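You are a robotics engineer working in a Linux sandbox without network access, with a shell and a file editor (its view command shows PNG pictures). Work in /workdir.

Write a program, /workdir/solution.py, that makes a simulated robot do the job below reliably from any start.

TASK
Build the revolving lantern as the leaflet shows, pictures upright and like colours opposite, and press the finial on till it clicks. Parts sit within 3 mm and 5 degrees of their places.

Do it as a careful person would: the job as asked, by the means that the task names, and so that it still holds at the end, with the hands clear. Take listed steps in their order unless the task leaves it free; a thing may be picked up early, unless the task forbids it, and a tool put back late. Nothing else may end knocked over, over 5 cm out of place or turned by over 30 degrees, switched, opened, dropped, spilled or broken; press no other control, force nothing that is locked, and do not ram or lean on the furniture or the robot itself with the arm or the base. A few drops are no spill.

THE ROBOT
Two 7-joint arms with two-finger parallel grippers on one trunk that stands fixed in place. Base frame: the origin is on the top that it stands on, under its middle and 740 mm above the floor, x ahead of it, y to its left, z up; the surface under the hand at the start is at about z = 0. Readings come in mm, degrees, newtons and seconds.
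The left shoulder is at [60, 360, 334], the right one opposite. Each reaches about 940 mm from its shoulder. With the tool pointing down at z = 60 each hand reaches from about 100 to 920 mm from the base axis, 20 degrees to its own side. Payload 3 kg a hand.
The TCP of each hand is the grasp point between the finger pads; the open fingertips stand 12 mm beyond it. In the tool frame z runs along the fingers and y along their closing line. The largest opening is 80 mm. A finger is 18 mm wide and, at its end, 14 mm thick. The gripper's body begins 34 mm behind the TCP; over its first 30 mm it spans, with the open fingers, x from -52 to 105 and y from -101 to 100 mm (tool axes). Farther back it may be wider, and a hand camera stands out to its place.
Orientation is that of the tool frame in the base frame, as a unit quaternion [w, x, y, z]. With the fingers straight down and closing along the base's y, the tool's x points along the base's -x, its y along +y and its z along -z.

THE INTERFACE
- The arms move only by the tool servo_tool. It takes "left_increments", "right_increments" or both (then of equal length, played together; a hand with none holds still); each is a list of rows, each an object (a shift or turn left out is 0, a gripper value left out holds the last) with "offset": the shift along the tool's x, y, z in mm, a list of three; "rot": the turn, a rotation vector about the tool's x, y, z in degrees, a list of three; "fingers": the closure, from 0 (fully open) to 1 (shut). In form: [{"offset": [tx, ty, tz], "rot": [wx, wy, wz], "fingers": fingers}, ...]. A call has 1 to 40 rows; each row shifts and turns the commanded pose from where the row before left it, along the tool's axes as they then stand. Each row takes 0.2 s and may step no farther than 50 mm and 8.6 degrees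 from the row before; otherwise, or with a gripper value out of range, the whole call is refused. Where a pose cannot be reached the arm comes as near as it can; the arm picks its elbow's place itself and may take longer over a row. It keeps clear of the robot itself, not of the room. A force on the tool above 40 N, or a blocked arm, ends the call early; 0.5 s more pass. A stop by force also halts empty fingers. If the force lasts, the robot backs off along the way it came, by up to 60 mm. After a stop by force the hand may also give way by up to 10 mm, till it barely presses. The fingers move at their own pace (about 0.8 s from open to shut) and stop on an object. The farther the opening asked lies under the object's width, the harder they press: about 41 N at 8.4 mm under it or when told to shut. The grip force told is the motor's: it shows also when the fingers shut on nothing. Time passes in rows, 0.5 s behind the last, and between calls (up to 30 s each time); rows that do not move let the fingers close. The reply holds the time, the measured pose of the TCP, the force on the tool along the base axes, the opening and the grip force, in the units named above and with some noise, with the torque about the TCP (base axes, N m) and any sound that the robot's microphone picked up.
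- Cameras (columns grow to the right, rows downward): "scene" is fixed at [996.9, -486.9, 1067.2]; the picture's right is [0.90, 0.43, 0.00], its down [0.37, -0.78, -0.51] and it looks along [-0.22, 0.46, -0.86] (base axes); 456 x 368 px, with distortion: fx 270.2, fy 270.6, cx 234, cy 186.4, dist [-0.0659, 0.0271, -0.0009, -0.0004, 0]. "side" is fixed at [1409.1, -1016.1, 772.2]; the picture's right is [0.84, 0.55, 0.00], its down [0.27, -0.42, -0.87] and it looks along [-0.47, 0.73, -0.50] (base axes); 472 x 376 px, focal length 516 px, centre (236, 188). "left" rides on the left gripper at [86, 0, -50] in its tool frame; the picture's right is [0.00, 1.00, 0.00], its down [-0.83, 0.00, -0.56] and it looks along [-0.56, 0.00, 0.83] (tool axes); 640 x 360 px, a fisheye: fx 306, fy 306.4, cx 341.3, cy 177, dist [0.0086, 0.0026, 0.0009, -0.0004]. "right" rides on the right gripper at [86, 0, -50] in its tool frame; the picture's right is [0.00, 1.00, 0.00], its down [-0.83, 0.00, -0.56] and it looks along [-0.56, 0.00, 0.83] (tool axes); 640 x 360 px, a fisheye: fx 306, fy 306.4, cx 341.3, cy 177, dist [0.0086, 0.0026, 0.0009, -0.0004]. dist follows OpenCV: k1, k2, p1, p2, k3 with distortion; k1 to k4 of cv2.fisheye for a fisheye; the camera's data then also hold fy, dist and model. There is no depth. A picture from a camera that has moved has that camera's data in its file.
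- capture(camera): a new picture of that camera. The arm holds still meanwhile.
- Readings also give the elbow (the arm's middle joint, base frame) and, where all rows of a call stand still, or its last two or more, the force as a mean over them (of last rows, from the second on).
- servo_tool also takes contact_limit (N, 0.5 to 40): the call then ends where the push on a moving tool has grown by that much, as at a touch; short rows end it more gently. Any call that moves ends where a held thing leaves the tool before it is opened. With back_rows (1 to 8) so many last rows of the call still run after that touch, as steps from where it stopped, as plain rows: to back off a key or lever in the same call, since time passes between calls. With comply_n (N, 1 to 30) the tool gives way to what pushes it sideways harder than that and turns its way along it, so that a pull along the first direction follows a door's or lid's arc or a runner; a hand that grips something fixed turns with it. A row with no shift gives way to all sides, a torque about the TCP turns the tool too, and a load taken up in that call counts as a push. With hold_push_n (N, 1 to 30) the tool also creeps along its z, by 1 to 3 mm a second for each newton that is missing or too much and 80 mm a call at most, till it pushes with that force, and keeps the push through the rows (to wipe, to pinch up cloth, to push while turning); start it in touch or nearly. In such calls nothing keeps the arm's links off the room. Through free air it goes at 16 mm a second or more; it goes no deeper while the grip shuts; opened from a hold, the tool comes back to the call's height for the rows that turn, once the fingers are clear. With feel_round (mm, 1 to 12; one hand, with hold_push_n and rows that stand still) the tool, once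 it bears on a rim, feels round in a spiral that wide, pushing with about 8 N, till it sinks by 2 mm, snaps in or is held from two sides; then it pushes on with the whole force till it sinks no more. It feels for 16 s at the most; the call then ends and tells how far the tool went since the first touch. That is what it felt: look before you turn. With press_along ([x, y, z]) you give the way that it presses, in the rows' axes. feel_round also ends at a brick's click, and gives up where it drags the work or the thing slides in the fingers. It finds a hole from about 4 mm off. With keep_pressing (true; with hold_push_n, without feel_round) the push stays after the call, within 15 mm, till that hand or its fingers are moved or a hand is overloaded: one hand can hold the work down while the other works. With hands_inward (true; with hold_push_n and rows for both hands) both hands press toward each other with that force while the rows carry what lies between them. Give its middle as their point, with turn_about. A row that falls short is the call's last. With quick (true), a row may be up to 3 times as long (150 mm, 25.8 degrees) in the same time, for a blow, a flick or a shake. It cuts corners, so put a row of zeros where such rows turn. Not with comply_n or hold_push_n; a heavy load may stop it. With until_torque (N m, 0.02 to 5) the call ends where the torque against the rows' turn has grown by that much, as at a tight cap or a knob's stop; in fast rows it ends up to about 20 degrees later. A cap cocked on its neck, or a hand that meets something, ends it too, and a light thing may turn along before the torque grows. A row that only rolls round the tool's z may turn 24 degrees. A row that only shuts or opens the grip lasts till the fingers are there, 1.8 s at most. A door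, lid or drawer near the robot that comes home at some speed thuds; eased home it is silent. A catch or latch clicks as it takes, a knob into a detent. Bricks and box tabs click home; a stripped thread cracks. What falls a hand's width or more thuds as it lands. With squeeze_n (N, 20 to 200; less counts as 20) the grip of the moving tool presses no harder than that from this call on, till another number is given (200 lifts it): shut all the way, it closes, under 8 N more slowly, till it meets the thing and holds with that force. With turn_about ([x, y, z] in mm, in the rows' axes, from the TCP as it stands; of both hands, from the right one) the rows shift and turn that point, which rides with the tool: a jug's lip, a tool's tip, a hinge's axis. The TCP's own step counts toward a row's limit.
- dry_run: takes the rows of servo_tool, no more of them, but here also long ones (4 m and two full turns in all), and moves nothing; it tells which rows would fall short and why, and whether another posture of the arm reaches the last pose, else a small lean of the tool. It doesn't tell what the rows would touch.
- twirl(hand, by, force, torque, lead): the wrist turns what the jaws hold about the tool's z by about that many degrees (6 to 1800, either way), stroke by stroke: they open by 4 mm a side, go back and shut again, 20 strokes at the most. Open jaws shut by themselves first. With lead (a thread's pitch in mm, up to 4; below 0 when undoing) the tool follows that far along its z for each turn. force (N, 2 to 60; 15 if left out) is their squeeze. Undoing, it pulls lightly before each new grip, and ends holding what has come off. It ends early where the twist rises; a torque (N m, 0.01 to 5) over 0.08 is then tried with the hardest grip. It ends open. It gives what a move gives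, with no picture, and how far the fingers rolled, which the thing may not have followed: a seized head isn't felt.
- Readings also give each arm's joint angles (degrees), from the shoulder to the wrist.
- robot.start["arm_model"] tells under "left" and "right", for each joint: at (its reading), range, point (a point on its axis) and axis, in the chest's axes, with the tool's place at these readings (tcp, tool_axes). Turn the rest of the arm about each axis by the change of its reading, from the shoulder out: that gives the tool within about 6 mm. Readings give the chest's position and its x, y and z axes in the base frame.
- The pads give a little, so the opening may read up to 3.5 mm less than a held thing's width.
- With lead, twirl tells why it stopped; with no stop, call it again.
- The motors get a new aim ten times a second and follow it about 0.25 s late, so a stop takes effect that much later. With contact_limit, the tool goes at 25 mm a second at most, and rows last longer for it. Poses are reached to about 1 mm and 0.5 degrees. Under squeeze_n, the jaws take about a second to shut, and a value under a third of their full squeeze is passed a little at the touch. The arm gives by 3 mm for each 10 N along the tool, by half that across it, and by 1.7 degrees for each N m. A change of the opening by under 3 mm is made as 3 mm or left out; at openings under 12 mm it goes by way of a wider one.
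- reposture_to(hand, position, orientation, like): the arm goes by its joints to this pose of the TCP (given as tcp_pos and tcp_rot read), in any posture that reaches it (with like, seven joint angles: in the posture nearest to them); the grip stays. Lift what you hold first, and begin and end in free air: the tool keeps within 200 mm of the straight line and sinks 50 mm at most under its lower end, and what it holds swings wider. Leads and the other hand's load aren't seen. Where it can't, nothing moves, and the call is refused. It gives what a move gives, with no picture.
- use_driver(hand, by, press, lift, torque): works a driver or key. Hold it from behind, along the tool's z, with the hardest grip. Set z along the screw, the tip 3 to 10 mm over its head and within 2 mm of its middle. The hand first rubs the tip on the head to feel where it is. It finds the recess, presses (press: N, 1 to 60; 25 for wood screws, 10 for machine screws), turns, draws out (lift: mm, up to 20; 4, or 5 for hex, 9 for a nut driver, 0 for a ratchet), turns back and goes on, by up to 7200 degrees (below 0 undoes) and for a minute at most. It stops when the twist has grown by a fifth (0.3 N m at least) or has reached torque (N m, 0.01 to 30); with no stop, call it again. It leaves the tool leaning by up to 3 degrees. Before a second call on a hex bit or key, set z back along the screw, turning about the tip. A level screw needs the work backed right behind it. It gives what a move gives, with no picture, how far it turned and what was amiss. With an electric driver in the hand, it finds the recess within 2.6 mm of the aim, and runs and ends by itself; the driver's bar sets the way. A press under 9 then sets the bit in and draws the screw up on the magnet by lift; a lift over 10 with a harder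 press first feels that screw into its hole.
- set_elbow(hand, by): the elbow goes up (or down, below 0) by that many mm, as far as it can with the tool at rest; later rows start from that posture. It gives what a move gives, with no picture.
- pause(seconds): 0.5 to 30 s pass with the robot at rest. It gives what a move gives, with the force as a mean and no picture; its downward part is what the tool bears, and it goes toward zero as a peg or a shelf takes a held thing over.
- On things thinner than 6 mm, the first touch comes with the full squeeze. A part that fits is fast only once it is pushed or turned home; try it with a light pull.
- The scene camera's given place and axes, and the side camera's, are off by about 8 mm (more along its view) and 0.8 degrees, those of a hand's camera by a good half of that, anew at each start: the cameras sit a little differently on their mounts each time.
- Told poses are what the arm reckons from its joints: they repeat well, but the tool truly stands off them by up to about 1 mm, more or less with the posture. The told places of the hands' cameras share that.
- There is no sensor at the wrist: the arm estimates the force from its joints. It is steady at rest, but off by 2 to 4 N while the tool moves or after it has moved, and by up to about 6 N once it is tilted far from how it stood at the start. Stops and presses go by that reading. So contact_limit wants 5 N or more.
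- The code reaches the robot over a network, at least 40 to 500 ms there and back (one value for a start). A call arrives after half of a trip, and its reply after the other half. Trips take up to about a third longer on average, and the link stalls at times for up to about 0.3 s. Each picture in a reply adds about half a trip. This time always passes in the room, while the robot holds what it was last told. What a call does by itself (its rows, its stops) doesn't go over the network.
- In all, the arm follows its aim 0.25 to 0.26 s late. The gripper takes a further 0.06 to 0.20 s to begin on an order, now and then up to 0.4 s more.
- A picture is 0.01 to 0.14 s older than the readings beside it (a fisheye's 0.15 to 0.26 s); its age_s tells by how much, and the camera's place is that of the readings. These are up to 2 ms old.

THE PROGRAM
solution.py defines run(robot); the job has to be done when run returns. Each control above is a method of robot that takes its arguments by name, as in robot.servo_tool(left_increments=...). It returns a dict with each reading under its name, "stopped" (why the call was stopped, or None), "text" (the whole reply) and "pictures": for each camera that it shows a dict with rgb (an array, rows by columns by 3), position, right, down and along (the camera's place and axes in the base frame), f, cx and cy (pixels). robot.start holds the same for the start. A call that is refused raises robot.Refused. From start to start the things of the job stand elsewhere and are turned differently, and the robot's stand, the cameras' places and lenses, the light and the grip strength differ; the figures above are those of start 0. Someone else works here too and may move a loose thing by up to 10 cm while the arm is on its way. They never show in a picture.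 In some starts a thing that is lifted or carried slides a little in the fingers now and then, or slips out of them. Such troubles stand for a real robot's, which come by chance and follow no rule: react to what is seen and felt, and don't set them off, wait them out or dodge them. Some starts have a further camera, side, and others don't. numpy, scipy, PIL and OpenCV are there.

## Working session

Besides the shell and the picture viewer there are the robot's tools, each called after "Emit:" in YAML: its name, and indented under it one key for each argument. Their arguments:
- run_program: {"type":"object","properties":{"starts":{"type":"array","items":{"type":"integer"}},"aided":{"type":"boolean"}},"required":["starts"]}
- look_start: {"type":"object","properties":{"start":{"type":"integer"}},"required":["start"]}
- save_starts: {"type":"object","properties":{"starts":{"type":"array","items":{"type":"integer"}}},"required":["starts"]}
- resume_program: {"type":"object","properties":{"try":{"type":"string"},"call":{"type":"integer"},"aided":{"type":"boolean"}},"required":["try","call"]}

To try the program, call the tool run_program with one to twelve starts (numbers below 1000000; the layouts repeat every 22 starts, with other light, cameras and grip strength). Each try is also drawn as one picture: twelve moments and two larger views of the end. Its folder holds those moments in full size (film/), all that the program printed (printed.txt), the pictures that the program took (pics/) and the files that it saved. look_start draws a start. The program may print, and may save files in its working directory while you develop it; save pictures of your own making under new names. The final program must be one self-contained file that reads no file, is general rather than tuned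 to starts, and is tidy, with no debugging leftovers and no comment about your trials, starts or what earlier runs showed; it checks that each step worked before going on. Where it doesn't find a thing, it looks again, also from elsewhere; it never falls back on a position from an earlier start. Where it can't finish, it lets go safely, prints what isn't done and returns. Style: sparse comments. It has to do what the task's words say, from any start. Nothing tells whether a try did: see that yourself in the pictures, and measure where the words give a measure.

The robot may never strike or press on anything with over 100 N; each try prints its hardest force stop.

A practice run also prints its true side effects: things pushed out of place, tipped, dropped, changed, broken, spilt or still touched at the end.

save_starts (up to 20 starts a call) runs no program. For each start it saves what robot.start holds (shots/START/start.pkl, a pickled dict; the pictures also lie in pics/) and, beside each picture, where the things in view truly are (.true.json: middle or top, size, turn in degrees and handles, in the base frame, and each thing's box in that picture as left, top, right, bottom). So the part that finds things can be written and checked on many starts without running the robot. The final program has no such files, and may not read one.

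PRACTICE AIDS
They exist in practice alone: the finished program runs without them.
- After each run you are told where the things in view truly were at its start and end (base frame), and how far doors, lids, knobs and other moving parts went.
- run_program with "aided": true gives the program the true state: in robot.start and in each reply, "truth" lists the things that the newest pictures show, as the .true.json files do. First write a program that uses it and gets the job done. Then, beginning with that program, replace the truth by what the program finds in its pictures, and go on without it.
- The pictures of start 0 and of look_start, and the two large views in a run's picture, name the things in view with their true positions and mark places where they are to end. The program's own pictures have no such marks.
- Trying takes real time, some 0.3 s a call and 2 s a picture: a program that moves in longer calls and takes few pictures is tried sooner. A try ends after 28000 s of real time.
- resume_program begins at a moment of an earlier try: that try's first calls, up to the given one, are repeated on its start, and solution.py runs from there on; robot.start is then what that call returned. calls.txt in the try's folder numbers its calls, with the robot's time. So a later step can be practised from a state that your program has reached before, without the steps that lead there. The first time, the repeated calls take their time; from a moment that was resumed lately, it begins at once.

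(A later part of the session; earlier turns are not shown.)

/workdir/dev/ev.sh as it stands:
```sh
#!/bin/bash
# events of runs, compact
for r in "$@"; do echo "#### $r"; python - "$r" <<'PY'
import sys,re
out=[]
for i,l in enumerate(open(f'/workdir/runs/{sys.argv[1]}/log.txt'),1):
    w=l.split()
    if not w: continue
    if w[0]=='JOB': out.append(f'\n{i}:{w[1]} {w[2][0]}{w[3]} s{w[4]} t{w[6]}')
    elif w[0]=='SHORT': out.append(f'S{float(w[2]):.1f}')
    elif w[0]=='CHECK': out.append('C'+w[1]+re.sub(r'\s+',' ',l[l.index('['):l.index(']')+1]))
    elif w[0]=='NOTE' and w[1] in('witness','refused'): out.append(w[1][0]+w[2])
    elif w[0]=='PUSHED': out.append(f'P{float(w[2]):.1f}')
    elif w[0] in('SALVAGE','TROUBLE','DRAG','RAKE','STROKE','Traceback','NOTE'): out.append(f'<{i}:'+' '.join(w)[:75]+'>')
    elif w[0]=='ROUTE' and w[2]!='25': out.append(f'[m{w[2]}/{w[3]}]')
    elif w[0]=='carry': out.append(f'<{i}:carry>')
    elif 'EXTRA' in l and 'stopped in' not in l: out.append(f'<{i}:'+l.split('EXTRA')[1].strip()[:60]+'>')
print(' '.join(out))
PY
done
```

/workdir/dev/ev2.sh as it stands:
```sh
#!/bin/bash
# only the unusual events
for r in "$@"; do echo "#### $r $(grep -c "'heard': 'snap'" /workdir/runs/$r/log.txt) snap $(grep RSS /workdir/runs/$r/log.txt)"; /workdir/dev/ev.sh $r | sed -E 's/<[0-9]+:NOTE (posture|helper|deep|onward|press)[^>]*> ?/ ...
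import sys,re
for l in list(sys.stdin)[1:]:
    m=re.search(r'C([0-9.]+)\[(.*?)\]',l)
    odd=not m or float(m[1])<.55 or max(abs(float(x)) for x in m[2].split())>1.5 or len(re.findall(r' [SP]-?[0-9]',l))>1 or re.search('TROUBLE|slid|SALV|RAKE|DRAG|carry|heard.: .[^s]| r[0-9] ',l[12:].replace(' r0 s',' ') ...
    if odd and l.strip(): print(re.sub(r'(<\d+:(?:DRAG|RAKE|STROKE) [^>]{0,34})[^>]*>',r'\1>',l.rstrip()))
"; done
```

Emit:
run_program:
  starts: [148,149,150,151,152,153,154,155]

```text
start 148: the program ran to its end; ended at 1235 s after 655 calls; force stops 0; side effects: none; picture: runs/082_start148/film.png
truly, at the start (base frame, mm): lantern base middle [627.0, 5.0, 11.0], turned -3.0 degrees; lantern light middle [852.0, 305.0, 9.0], turned 28.0 degrees; spindle middle [741.0, 156.0, 47.0], turned 101.0 degrees; paper drum middle [880.0, 85.0, 36.0], turned 101.0 degrees; grooved post middle [733.0, 196.0, 73.0], turned 101.0 degrees; grooved post middle [725.0, 235.0, 73.0], turned 101.0 degrees; grooved post middle [717.0, 274.0, 73.0], turned 101.0 degrees; grooved post middle [709.0, 313.0, 73.0], turned 101.0 degrees; yellow lantern panel middle [826.0, 426.0, 63.0], turned 99.0 degrees; pink lantern panel middle [792.0, 420.0, 63.0], turned 99.0 degrees; yellow lantern panel middle [755.0, 415.0, 63.0], turned 99.0 degrees; pink lantern panel middle [717.0, 409.0, 63.0], turned 99.0 degrees; top frame middle [807.0, -414.0, 14.0], turned -134.0 degrees; lantern roof middle [751.0, -187.0, 31.0], turned 64.0 degrees; finial middle [867.0, -242.0, 9.0], turned -133.0 degrees; lantern leaflet middle [542.0, -354.0, 133.0], turned 90.0 degrees
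truly, at the end (base frame, mm): lantern base middle [629.0, 3.0, 11.0], turned -3.0 degrees; lantern light middle [630.0, 3.0, 27.0], turned 86.0 degrees; spindle middle [630.0, 3.0, 65.0], turned 98.0 degrees; paper drum middle [630.0, 3.0, 87.0], turned -7.0 degrees; grooved post middle [579.0, 59.0, 73.0], turned 85.0 degrees; grooved post middle [574.0, -48.0, 73.0], turned 87.0 degrees; grooved post middle [685.0, 53.0, 73.0], turned 87.0 degrees; grooved post middle [680.0, -53.0, 73.0], turned 177.0 degrees; yellow lantern panel middle [633.0, 55.0, 73.0], turned -3.0 degrees; pink lantern panel middle [576.0, 5.0, 73.0], turned -93.0 degrees; yellow lantern panel middle [627.0, -51.0, 73.0], turned -3.0 degrees; pink lantern panel middle [682.0, 0.0, 73.0], turned 87.0 degrees; top frame middle [630.0, 3.0, 134.0], turned -93.0 degrees; lantern roof middle [630.0, 2.0, 163.0], turned 87.0 degrees; finial middle [630.0, 2.0, 201.0], turned -77.0 degrees; xylophone leaflet middle [559.0, 380.0, 133.0], turned -90.0 degrees
The lantern is built.

start 149: the program ran to its end; ended at 1692 s after 844 calls; force stops 0; side effects: none; picture: runs/082_start149/film.png
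truly, at the start (base frame, mm): lantern base middle [684.0, 19.0, 11.0], turned 80.0 degrees; lantern light middle [885.0, 167.0, 9.0], turned 114.0 degrees; spindle middle [757.0, 155.0, 47.0], turned 79.0 degrees; paper drum middle [895.0, 267.0, 36.0], turned 76.0 degrees; grooved post middle [764.0, 194.0, 73.0], turned 79.0 degrees; grooved post middle [772.0, 233.0, 73.0], turned 79.0 degrees; grooved post middle [779.0, 273.0, 73.0], turned 79.0 degrees; grooved post middle [786.0, 312.0, 73.0], turned 79.0 degrees; yellow lantern panel middle [825.0, 405.0, 63.0], turned 86.0 degrees; pink lantern panel middle [791.0, 407.0, 63.0], turned 86.0 degrees; yellow lantern panel middle [753.0, 409.0, 63.0], turned 86.0 degrees; pink lantern panel middle [715.0, 412.0, 63.0], turned 86.0 degrees; top frame middle [790.0, -425.0, 15.0], turned -165.0 degrees; lantern roof middle [778.0, -154.0, 31.0], turned -88.0 degrees; finial middle [827.0, -32.0, 9.0], turned 174.0 degrees; beater middle [405.0, -194.0, 63.0], turned -90.0 degrees
truly, at the end (base frame, mm): lantern base middle [687.0, 19.0, 11.0], turned 80.0 degrees; lantern light middle [687.0, 18.0, 27.0], turned -150.0 degrees; paper drum middle [687.0, 18.0, 87.0], turned -130.0 degrees; grooved post middle [625.0, -24.0, 73.0], turned 78.0 degrees; grooved post middle [644.0, 80.0, 73.0], turned -10.0 degrees; grooved post middle [748.0, 62.0, 73.0], turned 82.0 degrees; grooved post middle [730.0, -43.0, 73.0], turned -10.0 degrees; yellow lantern panel middle [678.0, -34.0, 73.0], turned -10.0 degrees; pink lantern panel middle [635.0, 27.0, 73.0], turned 80.0 degrees; yellow lantern panel middle [696.0, 70.0, 73.0], turned 170.0 degrees; pink lantern panel middle [739.0, 9.0, 73.0], turned 80.0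 degrees; top frame middle [687.0, 19.0, 134.0], turned -100.0 degrees; lantern roof middle [688.0, 19.0, 163.0], turned -10.0 degrees; finial middle [688.0, 19.0, 201.0], turned -115.0 degrees; xylophone leaflet middle [559.0, 380.0, 133.0], turned -90.0 degrees; lantern leaflet middle [551.0, -380.0, 133.0], turned 90.0 degrees
The lantern is built.

start 150: the program ran to its end; ended at 1076 s after 682 calls; force stops 0; side effects: none; picture: runs/082_start150/film.png
truly, at the start (base frame, mm): lantern base middle [713.0, 13.0, 11.0], turned 87.0 degrees; lantern light middle [883.0, 262.0, 9.0], turned -40.0 degrees; spindle middle [764.0, 134.0, 47.0], turned 103.0 degrees; paper drum middle [870.0, -4.0, 36.0], turned 20.0 degrees; grooved post middle [755.0, 173.0, 73.0], turned 103.0 degrees; grooved post middle [746.0, 212.0, 73.0], turned 103.0 degrees; grooved post middle [738.0, 251.0, 73.0], turned 103.0 degrees; grooved post middle [729.0, 290.0, 73.0], turned 103.0 degrees; yellow lantern panel middle [826.0, 394.0, 63.0], turned 72.0 degrees; pink lantern panel middle [794.0, 404.0, 63.0], turned 72.0 degrees; yellow lantern panel middle [757.0, 416.0, 63.0], turned 72.0 degrees; pink lantern panel middle [721.0, 427.0, 63.0], turned 72.0 degrees; top frame middle [815.0, -333.0, 18.0], turned 175.0 degrees; lantern roof middle [759.0, -158.0, 31.0], turned -103.0 degrees; finial middle [890.0, 160.0, 9.0], turned 156.0 degrees; xylophone leaflet middle [559.0, 380.0, 133.0], turned -90.0 degrees
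truly, at the end (base frame, mm): lantern base middle [716.0, 13.0, 11.0], turned 87.0 degrees; lantern light middle [716.0, 14.0, 27.0], turned 62.0 degrees; spindle middle [717.0, 14.0, 65.0], turned 99.0 degrees; paper drum middle [717.0, 13.0, 87.0], turned -76.0 degrees; grooved post middle [661.0, -37.0, 73.0], turned -3.0 degrees; grooved post middle [666.0, 69.0, 73.0], turned -3.0 degrees; grooved post middle [772.0, 63.0, 73.0], turned -3.0 degrees; grooved post middle [767.0, -42.0, 73.0], turned -93.0 degrees; yellow lantern panel middle [714.0, -39.0, 73.0], turned -3.0 degrees; pink lantern panel middle [664.0, 16.0, 73.0], turned 87.0 degrees; yellow lantern panel middle [719.0, 66.0, 73.0], turned -4.0 degrees; pink lantern panel middle [769.0, 11.0, 73.0], turned 88.0 degrees; top frame middle [716.0, 14.0, 134.0], turned -93.0 degrees; lantern roof middle [717.0, 15.0, 163.0], turned -3.0 degrees; finial middle [717.0, 15.0, 201.0], turned 72.0 degrees; xylophone leaflet middle [559.0, 380.0, 133.0], turned -90.0 degrees
The lantern is built.

start 151: the program ran to its end; ended at 1205 s after 796 calls; force stops 0; side effects: none; picture: runs/082_start151/film.png
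truly, at the start (base frame, mm): lantern base middle [794.0, 110.0, 11.0], turned 94.0 degrees; lantern light middle [918.0, 142.0, 9.0], turned 132.0 degrees; spindle middle [726.0, 223.0, 47.0], turned 90.0 degrees; paper drum middle [855.0, 261.0, 36.0], turned -66.0 degrees; grooved post middle [726.0, 263.0, 73.0], turned 90.0 degrees; grooved post middle [727.0, 303.0, 73.0], turned 90.0 degrees; grooved post middle [727.0, 343.0, 73.0], turned 90.0 degrees; grooved post middle [727.0, 383.0, 73.0], turned 90.0 degrees; yellow lantern panel middle [839.0, 492.0, 63.0], turned 85.0 degrees; pink lantern panel middle [805.0, 496.0, 63.0], turned 85.0 degrees; yellow lantern panel middle [767.0, 499.0, 63.0], turned 85.0 degrees; pink lantern panel middle [730.0, 503.0, 63.0], turned 85.0 degrees; top frame middle [849.0, -279.0, 14.0], turned 7.0 degrees; lantern roof middle [558.0, 139.0, 31.0], turned 76.0 degrees; finial middle [872.0, -45.0, 9.0], turned -98.0 degrees; beater middle [405.0, -94.0, 63.0], turned -90.0 degrees
truly, at the end (base frame, mm): lantern base middle [795.0, 111.0, 11.0], turned 94.0 degrees; lantern light middle [795.0, 111.0, 27.0], turned 41.0 degrees; spindle middle [795.0, 111.0, 65.0], turned 31.0 degrees; paper drum middle [795.0, 110.0, 87.0], turned -123.0 degrees; grooved post middle [746.0, 54.0, 73.0], turned 94.0 degrees; grooved post middle [738.0, 160.0, 73.0], turned 94.0 degrees; grooved post middle [844.0, 168.0, 73.0], turned 4.0 degrees; grooved post middle [852.0, 62.0, 73.0], turned -176.0 degrees; yellow lantern panel middle [799.0, 58.0, 73.0], turned 4.0 degrees; pink lantern panel middle [742.0, 107.0, 73.0], turned 95.0 degrees; yellow lantern panel middle [791.0, 164.0, 73.0], turned -176.0 degrees; pink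 lantern panel middle [848.0, 115.0, 73.0], turned 94.0 degrees; top frame middle [795.0, 111.0, 134.0], turned 4.0 degrees; lantern roof middle [795.0, 110.0, 163.0], turned 94.0 degrees; finial middle [795.0, 110.0, 201.0], turned 139.0 degrees; xylophone leaflet middle [559.0, 480.0, 133.0], turned -90.0 degrees
The lantern is built.

start 152: the program ran to its end; ended at 1327 s after 814 calls; force stops 0; side effects: none; picture: runs/082_start152/film.png
truly, at the start (base frame, mm): lantern base middle [737.0, 15.0, 11.0], turned 89.0 degrees; lantern light middle [878.0, -51.0, 9.0], turned -69.0 degrees; spindle middle [708.0, 139.0, 47.0], turned 66.0 degrees; paper drum middle [887.0, 97.0, 36.0], turned 122.0 degrees; grooved post middle [725.0, 176.0, 73.0], turned 66.0 degrees; grooved post middle [741.0, 213.0, 73.0], turned 66.0 degrees; grooved post middle [757.0, 249.0, 73.0], turned 66.0 degrees; grooved post middle [773.0, 286.0, 73.0], turned 66.0 degrees; yellow lantern panel middle [817.0, 433.0, 63.0], turned 101.0 degrees; pink lantern panel middle [784.0, 427.0, 63.0], turned 101.0 degrees; yellow lantern panel middle [747.0, 420.0, 63.0], turned 101.0 degrees; pink lantern panel middle [709.0, 413.0, 63.0], turned 101.0 degrees; top frame middle [841.0, -395.0, 14.0], turned 1.0 degrees; lantern roof middle [753.0, -187.0, 31.0], turned -85.0 degrees; finial middle [888.0, 223.0, 9.0], turned -118.0 degrees; xylophone leaflet middle [559.0, 380.0, 133.0], turned -90.0 degrees
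truly, at the end (base frame, mm): lantern base middle [737.0, 14.0, 11.0], turned 89.0 degrees; lantern light middle [738.0, 14.0, 27.0], turned -52.0 degrees; spindle middle [738.0, 14.0, 65.0], turned 30.0 degrees; paper drum middle [738.0, 14.0, 87.0], turned 15.0 degrees; grooved post middle [790.0, -40.0, 73.0], turned -91.0 degrees; grooved post middle [791.0, 67.0, 73.0], turned 90.0 degrees; grooved post middle [685.0, 68.0, 73.0], turned -1.0 degrees; grooved post middle [684.0, -38.0, 73.0], turned 89.0 degrees; yellow lantern panel middle [736.0, -39.0, 73.0], turned 179.0 degrees; pink lantern panel middle [790.0, 14.0, 73.0], turned -91.0 degrees; yellow lantern panel middle [738.0, 67.0, 73.0], turned -1.0 degrees; pink lantern panel middle [685.0, 14.0, 73.0], turned 89.0 degrees; top frame middle [737.0, 14.0, 134.0], turned -1.0 degrees; lantern roof middle [737.0, 13.0, 163.0], turned -91.0 degrees; finial middle [737.0, 13.0, 201.0], turned 15.0 degrees; xylophone leaflet middle [559.0, 380.0, 133.0], turned -90.0 degrees
The lantern is built.

start 153: the program ran to its end; ended at 1152 s after 764 calls; force stops 0; side effects: none; picture: runs/082_start153/film.png
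truly, at the start (base frame, mm): lantern base middle [727.0, 5.0, 11.0], turned 6.0 degrees; lantern light middle [849.0, 8.0, 9.0], turned 155.0 degrees; spindle middle [719.0, 130.0, 47.0], turned 84.0 degrees; paper drum middle [909.0, 425.0, 36.0], turned -100.0 degrees; grooved post middle [723.0, 169.0, 73.0], turned 84.0 degrees; grooved post middle [727.0, 209.0, 73.0], turned 84.0 degrees; grooved post middle [731.0, 249.0, 73.0], turned 84.0 degrees; grooved post middle [735.0, 289.0, 73.0], turned 84.0 degrees; yellow lantern panel middle [830.0, 391.0, 63.0], turned 86.0 degrees; pink lantern panel middle [797.0, 394.0, 63.0], turned 86.0 degrees; yellow lantern panel middle [759.0, 397.0, 63.0], turned 86.0 degrees; pink lantern panel middle [721.0, 400.0, 63.0], turned 86.0 degrees; top frame middle [811.0, -438.0, 15.0], turned 62.0 degrees; lantern roof middle [831.0, -187.0, 31.0], turned 125.0 degrees; finial middle [894.0, -57.0, 9.0], turned -55.0 degrees; xylophone leaflet middle [559.0, 380.0, 133.0], turned -90.0 degrees
truly, at the end (base frame, mm): lantern base middle [727.0, 4.0, 11.0], turned 6.0 degrees; lantern light middle [728.0, 4.0, 27.0], turned -169.0 degrees; spindle middle [728.0, 3.0, 65.0], turned 122.0 degrees; paper drum middle [728.0, 4.0, 87.0], turned -124.0 degrees; grooved post middle [775.0, 62.0, 73.0], turned -173.0 degrees; grooved post middle [680.0, -55.0, 73.0], turned 6.0 degrees; grooved post middle [786.0, -44.0, 73.0], turned -174.0 degrees; grooved post middle [669.0, 51.0, 73.0], turned 96.0 degrees; yellow lantern panel middle [722.0, 56.0, 73.0], turned 6.0 degrees; pink lantern panel middle [675.0, -2.0, 73.0], turned -84.0 degrees; yellow lantern panel middle [733.0, -50.0, 73.0], turned -174.0 degrees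; pink lantern panel middle [781.0, 9.0, 73.0], turned 96.0 degrees; top frame middle [728.0, 4.0, 134.0], turned -174.0 degrees; lantern roof middle [728.0, 3.0, 163.0], turned 96.0 degrees; finial middle [728.0, 3.0, 201.0], turned -100.0 degrees; xylophone leaflet middle [559.0, 380.0, 133.0], turned -90.0 degrees
The lantern is built.

start 154: the program ran to its end; ended at 1117 s after 734 calls; force stops 0; side effects: none; picture: runs/082_start154/film.png
truly, at the start (base frame, mm): lantern base middle [571.0, 37.0, 11.0], turned 76.0 degrees; lantern light middle [854.0, 60.0, 9.0], turned 71.0 degrees; spindle middle [762.0, 134.0, 47.0], turned 79.0 degrees; paper drum middle [709.0, -18.0, 36.0], turned -92.0 degrees; grooved post middle [769.0, 173.0, 73.0], turned 79.0 degrees; grooved post middle [777.0, 212.0, 73.0], turned 79.0 degrees; grooved post middle [784.0, 252.0, 73.0], turned 79.0 degrees; grooved post middle [792.0, 291.0, 73.0], turned 79.0 degrees; yellow lantern panel middle [813.0, 439.0, 63.0], turned 100.0 degrees; pink lantern panel middle [779.0, 433.0, 63.0], turned 100.0 degrees; yellow lantern panel middle [742.0, 427.0, 63.0], turned 100.0 degrees; pink lantern panel middle [705.0, 421.0, 63.0], turned 100.0 degrees; top frame middle [827.0, -371.0, 16.0], turned -76.0 degrees; lantern roof middle [762.0, -202.0, 31.0], turned 88.0 degrees; finial middle [905.0, -173.0, 9.0], turned 166.0 degrees; lantern leaflet middle [547.0, -315.0, 133.0], turned 90.0 degrees
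truly, at the end (base frame, mm): lantern base middle [617.0, 39.0, 11.0], turned 84.0 degrees; lantern light middle [617.0, 39.0, 27.0], turned -70.0 degrees; paper drum middle [617.0, 39.0, 87.0], turned -85.0 degrees; grooved post middle [559.0, -8.0, 73.0], turned -10.0 degrees; grooved post middle [664.0, -20.0, 73.0], turned 84.0 degrees; grooved post middle [676.0, 85.0, 73.0], turned -5.0 degrees; grooved post middle [571.0, 97.0, 73.0], turned -96.0 degrees; yellow lantern panel middle [670.0, 32.0, 73.0], turned 84.0 degrees; pink lantern panel middle [623.0, 91.0, 73.0], turned -6.0 degrees; yellow lantern panel middle [565.0, 44.0, 73.0], turned 84.0 degrees; pink lantern panel middle [612.0, -14.0, 73.0], turned -6.0 degrees; top frame middle [617.0, 39.0, 134.0], turned -6.0 degrees; lantern roof middle [617.0, 38.0, 163.0], turned 84.0 degrees; finial middle [617.0, 38.0, 201.0], turned -141.0 degrees; xylophone leaflet middle [559.0, 380.0, 133.0], turned -90.0 degrees; lantern leaflet middle [546.0, -314.0, 133.0], turned 90.0 degrees
The lantern is built.

start 155: the program ran to its end; ended at 1034 s after 676 calls; force stops 0; side effects: none; picture: runs/082_start155/film.png
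truly, at the start (base frame, mm): lantern base middle [765.0, -9.0, 11.0], turned 83.0 degrees; lantern light middle [638.0, 83.0, 9.0], turned 44.0 degrees; spindle middle [732.0, 145.0, 47.0], turned 89.0 degrees; paper drum middle [841.0, 147.0, 36.0], turned -82.0 degrees; grooved post middle [733.0, 185.0, 73.0], turned 89.0 degrees; grooved post middle [734.0, 225.0, 73.0], turned 89.0 degrees; grooved post middle [735.0, 265.0, 73.0], turned 89.0 degrees; grooved post middle [736.0, 305.0, 73.0], turned 89.0 degrees; yellow lantern panel middle [852.0, 419.0, 63.0], turned 105.0 degrees; pink lantern panel middle [820.0, 410.0, 63.0], turned 105.0 degrees; yellow lantern panel middle [783.0, 400.0, 63.0], turned 105.0 degrees; pink lantern panel middle [746.0, 391.0, 63.0], turned 105.0 degrees; top frame middle [812.0, -425.0, 14.0], turned -26.0 degrees; lantern roof middle [737.0, -217.0, 31.0], turned 97.0 degrees; finial middle [629.0, -47.0, 9.0], turned -27.0 degrees; lantern leaflet middle [539.0, -380.0, 133.0], turned 89.0 degrees
truly, at the end (base frame, mm): lantern base middle [723.0, 21.0, 11.0], turned 90.0 degrees; lantern light middle [723.0, 20.0, 27.0], turned 32.0 degrees; paper drum middle [723.0, 20.0, 87.0], turned -94.0 degrees; grooved post middle [776.0, -33.0, 73.0], turned -3.0 degrees; grooved post middle [670.0, 74.0, 73.0], turned -1.0 degrees; grooved post middle [777.0, 73.0, 73.0], turned -90.0 degrees; grooved post middle [670.0, -32.0, 73.0], turned 89.0 degrees; yellow lantern panel middle [776.0, 20.0, 73.0], turned 90.0 degrees; pink lantern panel middle [724.0, 73.0, 73.0], turned 180.0 degrees; yellow lantern panel middle [670.0, 21.0, 73.0], turned 90.0 degrees; pink lantern panel middle [722.0, -32.0, 73.0], turned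 0.0 degrees; top frame middle [723.0, 21.0, 134.0], turned 89.0 degrees; lantern roof middle [723.0, 20.0, 163.0], turned 89.0 degrees; finial middle [723.0, 20.0, 201.0], turned -75.0 degrees; xylophone leaflet middle [559.0, 380.0, 133.0], turned -90.0 degrees; lantern leaflet middle [539.0, -380.0, 133.0], turned 89.0 degrees
The lantern is built.
```

```bash
cd /workdir; bash dev/ev2.sh 082_start1{48,49,50,51,52,53,54,55} 2>&1 | cut -c1-250 | grep -E "####|<"
```

```text
#### 082_start148 1 snap RSS 694 cpu 208
320:drum l0 s0.72 t40 w1.09 S1.0 S1.0 C0.55[ 0.32 -0.56 0.89] <438:DRAG post stand post#0 left [35. 7. 0.]>
769:post#1 l1 s0.95 t5 w0.59 S0.2 C0.78[ 0.02 -0.19 0.2 ] <870:DRAG panel stand panel#1 left [16. 2. ->
1160:panel#1 l0 s0.89 t5 <1193:TROUBLE the panel could not be reached>
1567:roof r0 s0.98 t0 w0.42 S1.1 C0.62[-0.63 -0.16 0.25] <1662:carry>
#### 082_start149 1 snap RSS 898 cpu 247
<76:carry> <77:carry>
274:light l0 s0.25 t-30 <296:{'heard': 'thud'}> <298:TROUBLE the light slipped out of the fingers>
409:spindle l0 s0.85 t-15 w0.43 S0.6 C0.05[ 0.08 0.83 -0. ] <543:TROUBLE the spindle does not show in its place> <608:SALVAGE spindle 0.077 ('left', 26, 0, array([ -9., -2., 40., -12., 89., 12.> r3 w0.46 S0.6 C0.84[-0.17 0.13 0.54]
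948:drum l0 s0.63 t-20 w0.78 S1.1 C0.76[ 5.55 -1.7 1.32] <1050:TROUBLE the drum does not sit right>
1054:drum r0 s0.91 t0 w0.63 <1093:NOTE slid [ 1.6 -2.4 -5.1]> S1.3 C0.84[-0.39 -0.28 0.76]
1449:post#2 l3 s0.96 t0 w0.47 S-0.2 C0.9[ 0.2 0.27 -0.13] <1547:DRAG panel stand panel#1 left [16. -1. >
2167:roof r0 s0.95 t0 w0.28 <2208:NOTE slid [-1.3 -0. -6.8]> S0.1 C0.59[ 0.13 -0.37 0.27] <2264:carry> <2265:carry>
2467:finial r0 s0.8 t65 w0.25 S1.2 <2633:{'heard': 'snap'}> C0.52[-0.05 -0.11 -0.05]
#### 082_start150 1 snap RSS 713 cpu 188
<78:RAKE light 0.20551430797970868 ('left',> <97:STROKE 0.3652990737425876 0.2904802082909> w0.53 S-0.1 C0.54[-0.11 0.35 -0.1 ]
303:spindle l0 s0.84 t-15 <344:NOTE slid [-0.4 1.4 4. ]> w0.37 <384:NOTE slid [ 1.4 -2.2 -5.2]> S1.1 C0.83[0.1 0.12 0.85]
1551:roof r0 s0.93 t0 w0.39 S0.8 C0.63[-0.15 -0.35 0.45] <1649:carry>
#### 082_start151 1 snap RSS 1052 cpu 257
<75:RAKE finial 0 None None> <78:RAKE light 0.03212412314409867 ('left',> <101:STROKE 0.09439581011089915 0.062423558495> w0.09 S1.1 C0.8[-0.07 -0.08 0.82]
206:light l0 s0.12 t-40 w0.52 S0.0 C0.76[ 0.11 0.37 -0.11] <307:RAKE finial 0 None None>
310:spindle l0 s0.79 t-15 w0.41 S0.6 C0.74[-0.55 -0.62 0.32] <451:RAKE finial 0 None None>
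454:drum l0 s0.93 t10 w0.67 S0.5 C0.73[ 0.07 -0.12 0.56] <551:RAKE finial 0 None None> <554:DRAG post stand post#0 left [36. -0. -0>
685:post#0 l0 s0.88 t-10 <710:TROUBLE the post slipped out of the fingers>
928:post#3 l3 s0.61 t-25 w0.57 S0.9 C0.86[-0.42 0.22 0.35] <1031:RAKE finial 0.04954676993588977 ('right> <1051:STROKE 0.1439216408809004 0.0652044145157> w0.7 S0.5 C0.76[-0.66 -0.28 -0.2 ]
1744:roof l0 s0.93 t10 <1766:TROUBLE the roof slipped out of the fingers>
1783:roof l0 s0.91 t-10 w0.44 S0.9 C0.64[-0.16 0.08 0.35] <1875:carry> <2072:TROUBLE the finial is not where it was>
2180:finial l0 s0.43 t70 w0.4 S1.3 <2349:{'heard': 'snap'}> C0.5[-0.16 -0. 0.13]
#### 082_start152 1 snap RSS 985 cpu 274
<77:RAKE finial 0 None None> <80:RAKE light 0.09397811509639267 ('right'> <101:STROKE 0.21991630288903402 0.168387895622> w0.45 S-0.7 C0.73[-0.09 0.39 0.38]
202:light r0 s0.38 t30 w0.46 <281:NOTE slid [ 0.1 0.1 -3.5]> S0.0 C0.8[0.67 0.22 0.05] <298:RAKE finial 0 None None>
301:spindle r0 s0.85 t25 w0.46 S0.4 C0.73[-0.33 0.54 0.18] <436:RAKE finial 0 None None>
439:drum l0 s0.61 t30 w0.9 <484:NOTE slid [-1.2 -1.3 -4. ]> S1.1 C0.66[0.63 0.64 0.97] <539:RAKE finial 0.04128048051434075 ('left'> <562:STROKE 0.06387422044830333 0.051256291408> <596:STROKE 0.1246512500398431 0.0682704322453> w0.28 S-0.2 C0.72[ 0.
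1225:post#3 l2 s0.96 t0 w0.58 S0.1 C0.9[-0.27 -0.24 0.09] <1325:DRAG panel stand panel#1 left [24. 5. ->
1624:panel#0 l2 s0.79 t10 <1658:TROUBLE the panel slipped out of the fingers>
1953:frame r0 s0.95 t0 w0.29 <1995:NOTE slid [ 0.3 0.4 -3.3]> S-0.7 C0.69[ 0.13 0.17 -0.52]
2051:roof r0 s0.95 t10 w0.4 S0.2 C0.55[ 0.38 -0.13 0.25] <2152:carry> <2153:carry>
#### 082_start153 1 snap RSS 773 cpu 232
<76:RAKE finial 0 None None>
79:light l0 s0.42 t-30 w0.3 S0.2 C0.89[-0.49 -0.24 0.13] <168:RAKE finial 0.052891292165660624 ('righ> <189:STROKE 0.09724172628875119 0.074373767292> <224:STROKE 0.10326017396732134 0.051178836314> <259:STROKE 0.14548098529590422 0.068413409807> w0.
375:spindle r0 s0.85 t25 w0.49 S0.6 C0.77[-0.3 0.48 0.29] <514:RAKE drum 0.28293678586987336 ('left', > <535:STROKE 0.5095065686080822 0.4017518251867> w0.43 S0.9 C0.58[-0.31 0.02 0.07]
638:drum l0 s0.62 t20 w0.9 S1.0 C0.69[ 0.43 -0.18 0.86] <735:carry> <931:DRAG post stand post#0 left [18. -2. -0>
1916:roof r0 s0.86 t-10 w0.43 S-0.7 C0.7[ 0.44 -0.74 0.13] <2012:carry> <2013:carry>
2212:finial r0 s0.75 t65 w0.37 S1.5 <2384:{'heard': 'snap'}> C0.47[-0.37 0.03 -0.04]
#### 082_start154 1 snap RSS 727 cpu 235
858:post#1 l2 s0.95 t-5 w0.54 S0.3 C0.83[-0.04 -0.04 0.2 ] <959:DRAG panel stand panel#1 left [32. 5. 0> <1020:DRAG base post#2 right [39. 9. 0.] 0.29>
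1666:roof r0 s0.98 t0 w0.36 S0.3 C0.51[-0.12 -0.18 -0.32] <1760:carry> <1855:{'right hand out of reach, approached as far as the arm can'> <1856:TROUBLE the finial could not be reached> <1857:{'the right forearm leant on something, up to 6 N': ''}> <
#### 082_start155 1 snap RSS 918 cpu 215
333:drum l0 s0.89 t20 w0.99 S1.0 C0.67[ 2.88 -4.88 1.27] <428:TROUBLE the drum does not sit right>
835:post#2 l3 s0.71 t-20 w0.47 S-0.1 C0.84[ 0.22 -0.14 0.03] <939:DRAG base post#1 left [-33. 22. 0.] 0.2> <941:carry> <942:carry> <1141:DRAG base post#3 right [-33. 22. 0.] 0.>
1862:finial r0 s0.76 t65 w0.42 S1.3 <2033:{'heard': 'snap'}> C0.53[-0.03 -0.07 -0.05]
```

```bash
cd /workdir; for s in 154 155; do echo "#### $s"; awk '/DRAG base/{f=1} f{print; n++} /PLANS/{if(f&&n>5){f=0;n=0}}' runs/082_start$s/log.txt | grep -vE "ROUTE|pause|view" | cut -c1-170 | awk '!/  fit / || /base|post /' | head -75; done
```

```text
#### 154
DRAG base post#2 right [39.  9.  0.] 0.298 0.027 0.96
FINIAL 0.6 0.6
  [398 571.8] servo r  p[ 519.6 -469.9  439.6] F[ 0.8  0.9 -0.8] M[-0.44  0.03  0.04] g29.8  
  [399 573.7] repos l  p[759.  456.2 265.1] F[0.  0.7 0.3] M[-0.29  0.05  0.04] g15.0  
  [400 575.6] repos l  p[691.2 468.  345.9] F[-0.4  0.  -1.8] M[-0.14 -0.05  0.16] g15.0  
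  [401 577.5] repos l  p[609.1 472.6 404.8] F[1.5 2.7 0.2] M[-0.34  0.19  0.06] g15.0  
  [402 579.5] repos l  p[520.6 469.3 440.5] F[ 1.2  1.  -1.3] M[-0.29  0.24  0.11] g15.0  
  [403 581.9] repos r  p[634.8  75.5 176. ] F[ 1.1  1.6 -0.1] M[-0.41  0.14 -0.08] g29.8  
  fit 503 base v[90] share 0.95 d[-0.45 -0.2  -0.   -0.   -0.   -0.1 ] at [570.91  36.52  -0.49] yaw 75.8 lean 0.0
  fit 504 base v[90] share 0.95 d[-0.43 -0.25 -0.   -0.   -0.    5.91] at [570.91  36.51  -0.49] yaw 75.8 lean 0.0
  fit 505 base v[90] share 0.96 d[-0.47 -0.19 -0.   -0.   -0.   -6.06] at [570.94  36.52  -0.49] yaw 75.8 lean 0.0
  fit 506 base v[90] share 0.95 d[-0.43  3.76 -0.   -0.   -0.   -0.08] at [570.95  36.53  -0.49] yaw 75.8 lean 0.0
  fit 507 base v[90] share 0.95 d[-0.46 -4.21 -0.   -0.   -0.   -0.08] at [570.91  36.51  -0.49] yaw 75.8 lean 0.0
  fit 508 post v[90] share 0.90 d[-0.21 -0.11 -0.   -0.22 -0.21  0.58] at [635.07  74.88   6.51] yaw -13.6 lean 0.3
  [406 584.6] servo r  p[634.9  75.7 145.3] F[0.6 0.5 0.1] M[-0.25 -0.01  0.11] g29.8  
  [407 586.4] servo r {'contact_limit': 8} p[634.9  75.1 115.9] F[ 0.3  1.4 -0.2] M[-0.45 -0.05  0.04] g29.8  
  [408 587.5] servo r  p[635.1  74.9 116. ] F[0.4 0.7 0.1] M[-0.48  0.01  0.  ] g16.0  
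  [409 590.3] servo r {'contact_limit': 10} p[674.9  84.2 116.7] F[-1.4  0.7  0.5] M[-0.35 -0.08  0.03] g16.0  
  [410 591.3] servo r  p[674.9  84.3 116.7] F[-0.5  0.9  0.6] M[-0.24 -0.12  0.1 ] g30.1  
  [411 593.2] servo r  p[675.   83.7 176. ] F[1.6 0.5 0.2] M[-0.15  0.17 -0.16] g30.1  
  fit 509 base v[91] share 0.35 d[-5.61 -7.88 -0.    0.    0.    8.07] at [617.    38.45  -0.49] yaw 83.9 lean 0.0
  fit 510 base v[91] share 0.15 d[-1.25  2.74 -0.   -0.    0.   -1.09] at [607.73  45.59  -0.49] yaw 68.7 lean 0.0
  fit 511 base v[91] share 0.36 d[-6.41 -7.24 -0.    0.    0.    2.09] at [616.99  38.45  -0.49] yaw 83.9 lean 0.0
  fit 512 base v[91] share 0.35 d[-5.64 -3.88 -0.    0.    0.    8.1 ] at [617.    38.42  -0.49] yaw 83.9 lean 0.0
  fit 513 base v[91] share 0.34 d[ -5.61 -11.87  -0.     0.     0.     8.05] at [617.    38.45  -0.49] yaw 83.9 lean 0.0
  fit 514 post v[91] share 0.74 d[ 0.31  0.03  0.   -0.13  0.18  0.81] at [675.39  85.46   6.51] yaw -4.7 lean 0.4
  [414 595.8] servo r  p[675.   83.7 176.2] F[1.5 0.5 0.3] M[-0.17  0.15 -0.17] g30.1  
  [415 596.7] repos r  p[675.4  86.2 176.3] F[-0.6  0.3 -0.2] M[-0.36 -0.21  0.07] g30.1  
  fit 515 base v[92] share 0.94 d[ 0.11 -0.38 -0.   -0.   -0.    0.05] at [617.39  38.52  -0.49] yaw 84.0 lean 0.0
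  fit 516 base v[92] share 0.94 d[ 0.16 -0.35 -0.   -0.   -0.    6.05] at [617.37  38.53  -0.49] yaw 84.0 lean 0.0
  fit 517 base v[92] share 0.94 d[ 0.04 -0.43 -0.   -0.   -0.   -5.87] at [617.43  38.49  -0.49] yaw 84.1 lean 0.0
  fit 518 base v[92] share 0.94 d[ 0.11  3.61 -0.   -0.   -0.    0.06] at [617.4   38.52  -0.49] yaw 84.0 lean 0.0
  fit 519 base v[92] share 0.94 d[ 0.1  -4.36 -0.   -0.   -0.    0.05] at [617.36  38.51  -0.49] yaw 84.0 lean 0.0
  fit 520 post v[92] share 0.85 d[ 0.09  0.04  0.   -0.05 -0.17  0.38] at [675.84  85.62   6.51] yaw -4.2 lean 0.4
  [418 599.4] servo r  p[675.6  86.3 144.9] F[0.2 0.8 0. ] M[-0.4   0.03  0.07] g30.1  
  [419 601.2] servo r {'contact_limit': 8} p[675.2  86.8 116.1] F[0.5 1.8 0.6] M[-0.48 -0.13  0.04] g30.1  
  [420 602.3] servo r  p[675.1  86.9 116.2] F[0.2 1.6 1.2] M[-0.39 -0.05  0.01] g16.0  
  [421 603.1] servo r {'contact_limit': 10} p[675.1  86.9 116.2] F[0.3 1.7 1.1] M[-0.39 -0.03  0.  ] g16.0  
  [422 604.1] servo r  p[675.1  86.9 116.1] F[0.7 1.7 0.7] M[-0.38 -0.08  0.  ] g30.1  
  [423 605.8] servo r  p[674.7  87.1 176.4] F[ 1.   0.9 -1.2] M[-0.18  0.   -0.04] g30.1  
  fit 521 base v[93] share 0.92 d[-0.2   0.37 -0.   -0.   -0.   -0.11] at [617.    38.36  -0.49] yaw 83.9 lean 0.0
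  fit 522 base v[93] share 0.92 d[-0.22  0.36 -0.   -0.   -0.    5.87] at [616.99  38.38  -0.49] yaw 83.9 lean 0.0
  fit 523 base v[93] share 0.92 d[-0.16  0.38 -0.   -0.   -0.   -6.09] at [617.    38.35  -0.49] yaw 83.9 lean 0.0
  fit 524 base v[93] share 0.92 d[-0.19  4.35 -0.   -0.   -0.   -0.1 ] at [617.02  38.36  -0.49] yaw 83.9 lean 0.0
  fit 525 base v[93] share 0.92 d[-0.2  -3.61 -0.   -0.   -0.   -0.11] at [616.98  38.36  -0.49] yaw 83.9 lean 0.0
  fit 526 post v[93] share 0.92 d[ 0.03  0.05  0.    0.24  0.01 -0.1 ] at [675.56  85.4    6.51] yaw -4.4 lean 0.2
PLANS [('panel#0', 'l', 2, 0.78), ('panel#1', 'l', 3, 0.83), ('panel#2', 'l', 0, 0.92), ('panel#3', 'l', 1, 0.69)]
#### 155
DRAG base post#1 left [-33.  22.   0.] 0.263 0.005 0.98
FINIAL 0.92 0.0
   carry option right 67 0.8971938475162557 0.8583865098231694 0.686480623855879 [ 693.35 -353.35] -45.00000000000001
   carry option left 13 0.923433398825634 0.9701541788673432 0.29088086214778697 [541.85 -25.3 ] -30.00000000000003
  [361 535.0] servo r  p[ 823.6 -184.5  207.2] F[-1.4  2.2  1.7] M[-0.31 -0.28  0.01] g42.0  
  [362 537.6] repos l  p[747.1 306.8 347.7] F[ 2.4 -0.9 -3.7] M[0.07 0.22 0.1 ] g30.0  
  [363 539.4] repos l  p[519.9 469.5 439.7] F[ 0.5  0.  -1.6] M[ 0.01  0.04 -0.07] g30.0  
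  [364 541.4] repos r  p[ 784.1 -135.8  187.7] F[-1.2  1.9  2.2] M[-0.29 -0.38  0.08] g42.0  
  [365 543.0] repos r  p[738.6 -93.7 176. ] F[-1.1  1.1  2.8] M[-0.29 -0.25  0.12] g42.0  
  [366 544.8] repos r  p[688.6 -55.4 167.9] F[-2.   1.6  0.2] M[-0.14 -0.23  0.07] g42.0  
  [367 546.4] repos r  p[626.3 -46.2 126. ] F[0.7 1.8 0.1] M[-0.17 -0.01  0.1 ] g42.0  
  [368 547.4] repos r  p[624.7 -44.1  73.9] F[-1.4  3.4  0.8] M[-0.33 -0.24  0.08] g42.0  
  [371 553.9] servo r  p[625.3 -44.7  41.4] F[-0.5  2.2  2. ] M[-0.03  0.05  0.11] g42.0  
  [372 555.7] servo r {'contact_limit': 8} p[625.1 -45.7  13.8] F[-0.8  2.8  2.3] M[-0.22 -0.11  0.06] g42.0  
  [373 557.4] servo r  p[625.  -45.6  13.6] F[-0.5  1.8  2.1] M[-0.07 -0.07  0.05] g20.2  
  [374 559.0] servo r  p[624.9 -46.   38.4] F[0.4 0.4 1.1] M[ 0.15 -0.05  0.  ] g20.0  
  [375 560.2] servo r  p[624.3 -45.4  73.6] F[0.6 1.2 1.1] M[-0.19  0.02  0.  ] g20.0  
  [376 561.4] repos r  p[623.7 -46.7 133.7] F[-3.1  2.5  1.2] M[-0.23 -0.38  0.1 ] g20.0  
  [377 563.9] repos r  p[ 699.8 -366.1  134.9] F[0.6 1.3 1.1] M[-0.12 -0.08  0.04] g20.0  
  [378 565.6] repos r  p[ 700.5 -360.2   73.7] F[-0.6  2.4  0.6] M[-0.13 -0.02  0.11] g20.0  
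  [379 567.2] servo r  p[ 699.7 -360.4   26. ] F[-0.6  0.2  0.3] M[-0.12 -0.13  0.1 ] g20.0  
  [380 569.3] servo r {'contact_limit': 5} p[ 699.5 -359.7   13.7] F[0.3 2.8 1.5] M[-0.24 -0.09  0.15] g20.0 stopped in row 7 (right hand): the force on the tool changed 
  [381 570.3] servo r  p[ 699.4 -359.8   13.6] F[0.5 2.6 1.3] M[-0.24 -0.08  0.16] g42.0  
  [382 571.7] servo r  p[ 699.1 -359.4   58.5] F[0.  2.5 1.6] M[-0.23 -0.21  0.04] g42.0  
PLANS [('panel#0', 'l', 1, 0.7), ('panel#1', 'l', 0, 0.92), ('panel#2', 'l', 3, 0.91), ('panel#3', 'r', 2, 0.0)]
DRAG base post#3 right [-33.  22.   0.] 0.266 0.005 0.98
FINIAL 0.99 0.99
  [385 586.4] servo r  p[ 699.2 -359.5   58.4] F[0.  2.6 1.8] M[-0.23 -0.22  0.04] g30.0  
  [386 587.8] repos r  p[ 721.2 -131.4  179.4] F[-0.6  2.6  1.3] M[-0.24 -0.12 -0.01] g30.0  
  [387 589.5] repos r  p[705.7 -55.5 177. ] F[0.1 2.9 0.4] M[-0.24 -0.13  0.03] g30.0  
  fit 632 base v[89] share 0.88 d[-0.17 -0.61 -0.    0.    0.   -0.05] at [765.37  -8.83   0.14] yaw 82.8 lean 0.0
  fit 633 base v[89] share 0.88 d[-0.1  -0.63 -0.    0.    0.    5.93] at [765.37  -8.83   0.14] yaw 82.8 lean 0.0
  fit 634 base v[89] share 0.88 d[-0.23 -0.58 -0.    0.    0.   -6.04] at [765.35  -8.83   0.14] yaw 82.8 lean 0.0
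  fit 635 base v[89] share 0.88 d[-0.16  3.37 -0.    0.    0.   -0.04] at [765.38  -8.83   0.14] yaw 82.8 lean 0.0
  fit 636 base v[89] share 0.88 d[-0.17 -4.6  -0.    0.    0.   -0.06] at [765.35  -8.83   0.14] yaw 82.8 lean 0.0
  fit 637 post v[89] share 0.88 d[ 0.11 -0.01  0.    0.43  0.03 -0.39] at [706.15 -54.66   7.14] yaw 82.4 lean 0.4
  [390 593.1] servo r  p[706.9 -53.7 145.4] F[-1.3  2.7  0.6] M[-0.15 -0.38  0.07] g30.0  
  [391 594.9] servo r {'contact_limit': 8} p[707.2 -54.7 117.2] F[-0.2  2.6  2.8] M[-0.26 -0.07  0.03] g30.0  
  [392 596.1] servo r  p[707.1 -54.7 117.2] F[-0.5  2.4  1.5] M[-0.19  0.04  0.06] g16.0  
  [393 598.9] servo r {'contact_limit': 10} p[673.1 -32.2 117.2] F[-0.5  2.3  0.9] M[-0.38 -0.17  0.  ] g16.0  
  [394 599.9] servo r  p[673.2 -32.2 117.2] F[-0.3  2.6  0.7] M[-0.37 -0.21  0.03] g30.0  
  [395 601.5] servo r  p[673.  -32.  177.3] F[-0.1  2.  -0.1] M[-0.19 -0.16  0.08] g30.0  
  fit 638 base v[90] share 0.60 d[ 5.45  8.05 -0.   -0.    0.    7.04] at [724.05  20.09   0.14] yaw 89.8 lean 0.0
  fit 639 base v[90] share 0.61 d[ 4.55  8.66 -0.   -0.    0.   13.04] at [723.97  20.08   0.14] yaw 89.8 lean 0.0
  fit 640 base v[90] share 0.60 d[ 6.27  7.45 -0.   -0.    0.    1.07] at [724.04  20.1    0.14] yaw 89.9 lean 0.0
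  fit 641 base v[90] share 0.60 d[ 5.43 12.08 -0.   -0.    0.    7.05] at [724.02  20.07   0.14] yaw 89.8 lean 0.0
  fit 642 base v[90] share 0.61 d[ 5.45  4.09 -0.   -0.    0.    7.05] at [724.02  20.09   0.14] yaw 89.8 lean 0.0
  fit 643 post v[90] share 0.83 d[-0.36  0.    0.   -0.54 -0.2   0.76] at [670.82 -33.03   7.14] yaw 90.2 lean 0.2
  [398 604.4] servo r  p[673.1 -32.  177.2] F[0.  2.  0.3] M[-0.19 -0.15  0.09] g30.0  
  [399 605.3] repos r  p[670.6 -34.1 176.6] F[-0.4  2.6  1.6] M[-0.25 -0.08  0.13] g30.0  
  fit 644 base v[91] share 0.85 d[-0.07  0.12 -0.    0.    0.   -0.18] at [723.85  20.     0.14] yaw 89.7 lean 0.0
  fit 645 base v[91] share 0.84 d[-0.1   0.12 -0.    0.    0.    5.81] at [723.84  19.99   0.14] yaw 89.6 lean 0.0
  fit 646 base v[91] share 0.85 d[-0.04  0.12 -0.    0.    0.   -6.13] at [723.85  20.02   0.14] yaw 89.7 lean 0.0
  fit 647 base v[91] share 0.85 d[-0.07  4.1  -0.    0.    0.   -0.21] at [723.86  20.     0.14] yaw 89.6 lean 0.0
  fit 648 base v[91] share 0.85 d[-0.08 -3.88 -0.    0.    0.   -0.2 ] at [723.84  20.     0.14] yaw 89.6 lean 0.0
  fit 649 post v[91] share 0.81 d[-0.19 -0.06  0.    0.08  0.07  0.26] at [670.59 -33.09   7.14] yaw 90.3 lean 0.1
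  [402 608.2] servo r  p[670.1 -32.9 145.6] F[-0.9  2.8  0. ] M[-0.35 -0.17  0.14] g30.0  
  [403 610.1] servo r {'contact_limit': 8} p[671.4 -33.8 117.8] F[-2.   2.5  2.8] M[-0.28 -0.23  0.06] g30.0  
  [404 611.1] servo r  p[671.3 -33.8 117.7] F[-1.9  2.9  2.7] M[-0.25 -0.23  0.06] g16.0  
  [405 611.9] servo r {'contact_limit': 10} p[671.3 -33.8 117.7] F[-2.   3.   2.7] M[-0.24 -0.24  0.06] g16.0  
  [406 613.3] servo r  p[671.4 -33.8 117.7] F[-1.9  2.4  2.7] M[-0.27 -0.23  0.06] g30.0  
  [407 614.9] servo r  p[671.1 -33.8 177.6] F[-0.8  3.   0.8] M[-0.24 -0.15  0.15] g30.0  
  fit 650 base v[92] share 0.85 d[ 0.08 -0.04 -0.    0.    0.    0.11] at [723.91  20.08   0.14] yaw 89.7 lean 0.0
  fit 651 base v[92] share 0.85 d[ 0.06 -0.05 -0.    0.    0.    6.1 ] at [723.92  20.06   0.14] yaw 89.7 lean 0.0
  fit 652 base v[92] share 0.87 d[ 0.08 -0.06 -0.    0.    0.   -5.87] at [723.91  20.08   0.14] yaw 89.8 lean 0.0
  fit 653 base v[92] share 0.87 d[ 0.08  3.94 -0.    0.    0.    0.1 ] at [723.92  20.08   0.14] yaw 89.7 lean 0.0
  fit 654 base v[92] share 0.85 d[ 0.08 -4.05 -0.    0.    0.    0.1 ] at [723.91  20.08   0.14] yaw 89.7 lean 0.0
  fit 655 post v[92] share 0.88 d[ 0.02 -0.09  0.   -0.02  0.16 -0.06] at [670.84 -33.1    7.14] yaw 90.3 lean 0.1
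PLANS [('panel#0', 'l', 2, 0.73), ('panel#1', 'l', 3, 0.92), ('panel#2', 'l', 0, 0.93), ('panel#3', 'l', 1, 0.79)]
```

```bash
cd /workdir; sed -n '1756,1990p' runs/082_start154/log.txt | grep -v "  fit " | cut -c1-260 | head -90; grep -n -i "leant" runs/082_start154/text.txt | head; grep -il "leant" runs/0*/text.txt
```

```text
   CHECK 0.51 [-0.12 -0.18 -0.32] 0.3771858461866518
== roof0 call 645 t 946.1
PLANS [('finial', 'r', 0, 0.0)]
   carry option right 68 0.6147234986520245 0.8509507309111513 0.7814915147385003 [ 760.   -170.59] -90.00000000000001
  [648 963.8] servo r  p[617.5  37.2 224.2] F[ 0.1  2.3 -1.7] M[-0.43  0.02  0.11] g42.6  
ROUTE left 25 1
  [649 966.2] repos l  p[519.9 470.2 440. ] F[ 3.   0.7 -0.8] M[-0.16  0.35  0.12] g15.0  
ROUTE right 25 2
  [650 967.3] repos r  p[629.7  45.5 275.3] F[ 0.2  1.3 -1.3] M[-0.34 -0.09  0.15] g42.6  
  [651 969.1] repos r  p[ 869.2 -206.7   75. ] F[0.4 2.  0. ] M[-0.54  0.06  0.09] g42.6  
  [652 970.2] pause r  p[ 869.2 -206.4   74.7] F[ 0.7  1.1 -0.4] M[-0.47  0.02  0.02] g42.6  
  view 150 right
  [654 976.2] servo r  p[ 867.2 -206.9   43.7] F[-0.3  1.3 -0.8] M[-0.62 -0.35  0.09] g42.6  
  [655 977.4] servo r {'contact_limit': 8} p[ 867.3 -207.2   40.3] F[ 1.1  0.6 -0.3] M[-0.36  0.07  0.18] g42.6  EXTRA {'right hand out of reach, approached as far as the arm can': 'row 2 (row 2: the arm is stretched; short by 6.0 mm and 0.0 degrees)', 'the ri
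TROUBLE the finial could not be reached
  [656 978.3] servo r  p[ 867.4 -207.2   40.6] F[ 0.7  0.6 -0.2] M[-0.3   0.08  0.22] g54.4  EXTRA {'the right forearm leant on something, up to 6 N': ''}
  [657 980.3] servo r  p[ 866.7 -207.    88.4] F[ 0.6  1.2 -0.9] M[-0.46 -0.24 -0.19] g54.4  EXTRA {'the right forearm leant on something, up to 5 N': ''}
  [658 981.4] pause r  p[ 866.9 -206.9   88.7] F[ 0.8  1.3 -0.6] M[-0.48 -0.28 -0.2 ] g54.4  
  view 151 right
ROUTE right 25 1
  [660 983.6] repos r  p[ 789.9 -110.   340.5] F[ 1.5  1.3 -1.3] M[-0.31 -0.19 -0.07] g54.4  
  [661 984.7] pause r  p[ 790.2 -110.2  340.2] F[ 1.6  1.3 -1.3] M[-0.29 -0.18 -0.05] g54.4  
  view 152 right
ROUTE right 25 1
  [663 986.8] repos r  p[ 776.7 -129.6  348.6] F[ 0.6  1.  -0.6] M[-0.34 -0.1   0.14] g54.4  
  [664 988.7] repos r  p[ 761.1 -148.2  356.7] F[-0.1  0.4  0. ] M[-0.49 -0.23 -0.01] g54.4  
  [665 990.7] repos r  p[ 742.7 -166.8  367.2] F[ 1.5  1.5 -1. ] M[-0.45  0.15 -0.06] g54.4  
  [666 992.6] repos r  p[ 722.4 -183.4  378.4] F[ 0.7  1.9 -0.7] M[-0.63 -0.14  0.01] g54.4  
  [667 994.6] repos r  p[ 700.1 -200.4  390.1] F[ 0.2  0.9 -0.8] M[-0.45 -0.04  0.01] g54.4  
  [668 995.7] pause r  p[ 700.2 -200.3  390.1] F[ 0.1  0.9 -0.7] M[-0.45 -0.04  0.01] g54.4  
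  view 153 right
PLANS [('finial', 'r', 0, 0.15)]
   carry option right 29 0.8299953399148265 0.8686750437755959 0.779949415839394 [762.43 -80.91] -105.00000000000001
  [670 1018.6] servo r  p[ 700.2 -200.3  390.1] F[ 0.2  0.9 -0.7] M[-0.45 -0.05  0.03] g42.6  
ROUTE right 25 1
  [671 1020.6] repos r  p[ 866.9 -206.7   76.8] F[0.1 0.6 0.3] M[-0.42 -0.01 -0.01] g42.6  
  [672 1021.7] pause r  p[ 866.4 -206.1   76.2] F[ 0.   0.3 -0.9] M[-0.27 -0.14 -0.05] g42.6  
  view 154 right
10093:the right forearm leant on something, up to 19 N
10116:the right forearm leant on something, up to 6 N
10137:the right forearm leant on something, up to 5 N
runs/020_start29/text.txt
runs/050_start46/text.txt
runs/082_start154/text.txt
```

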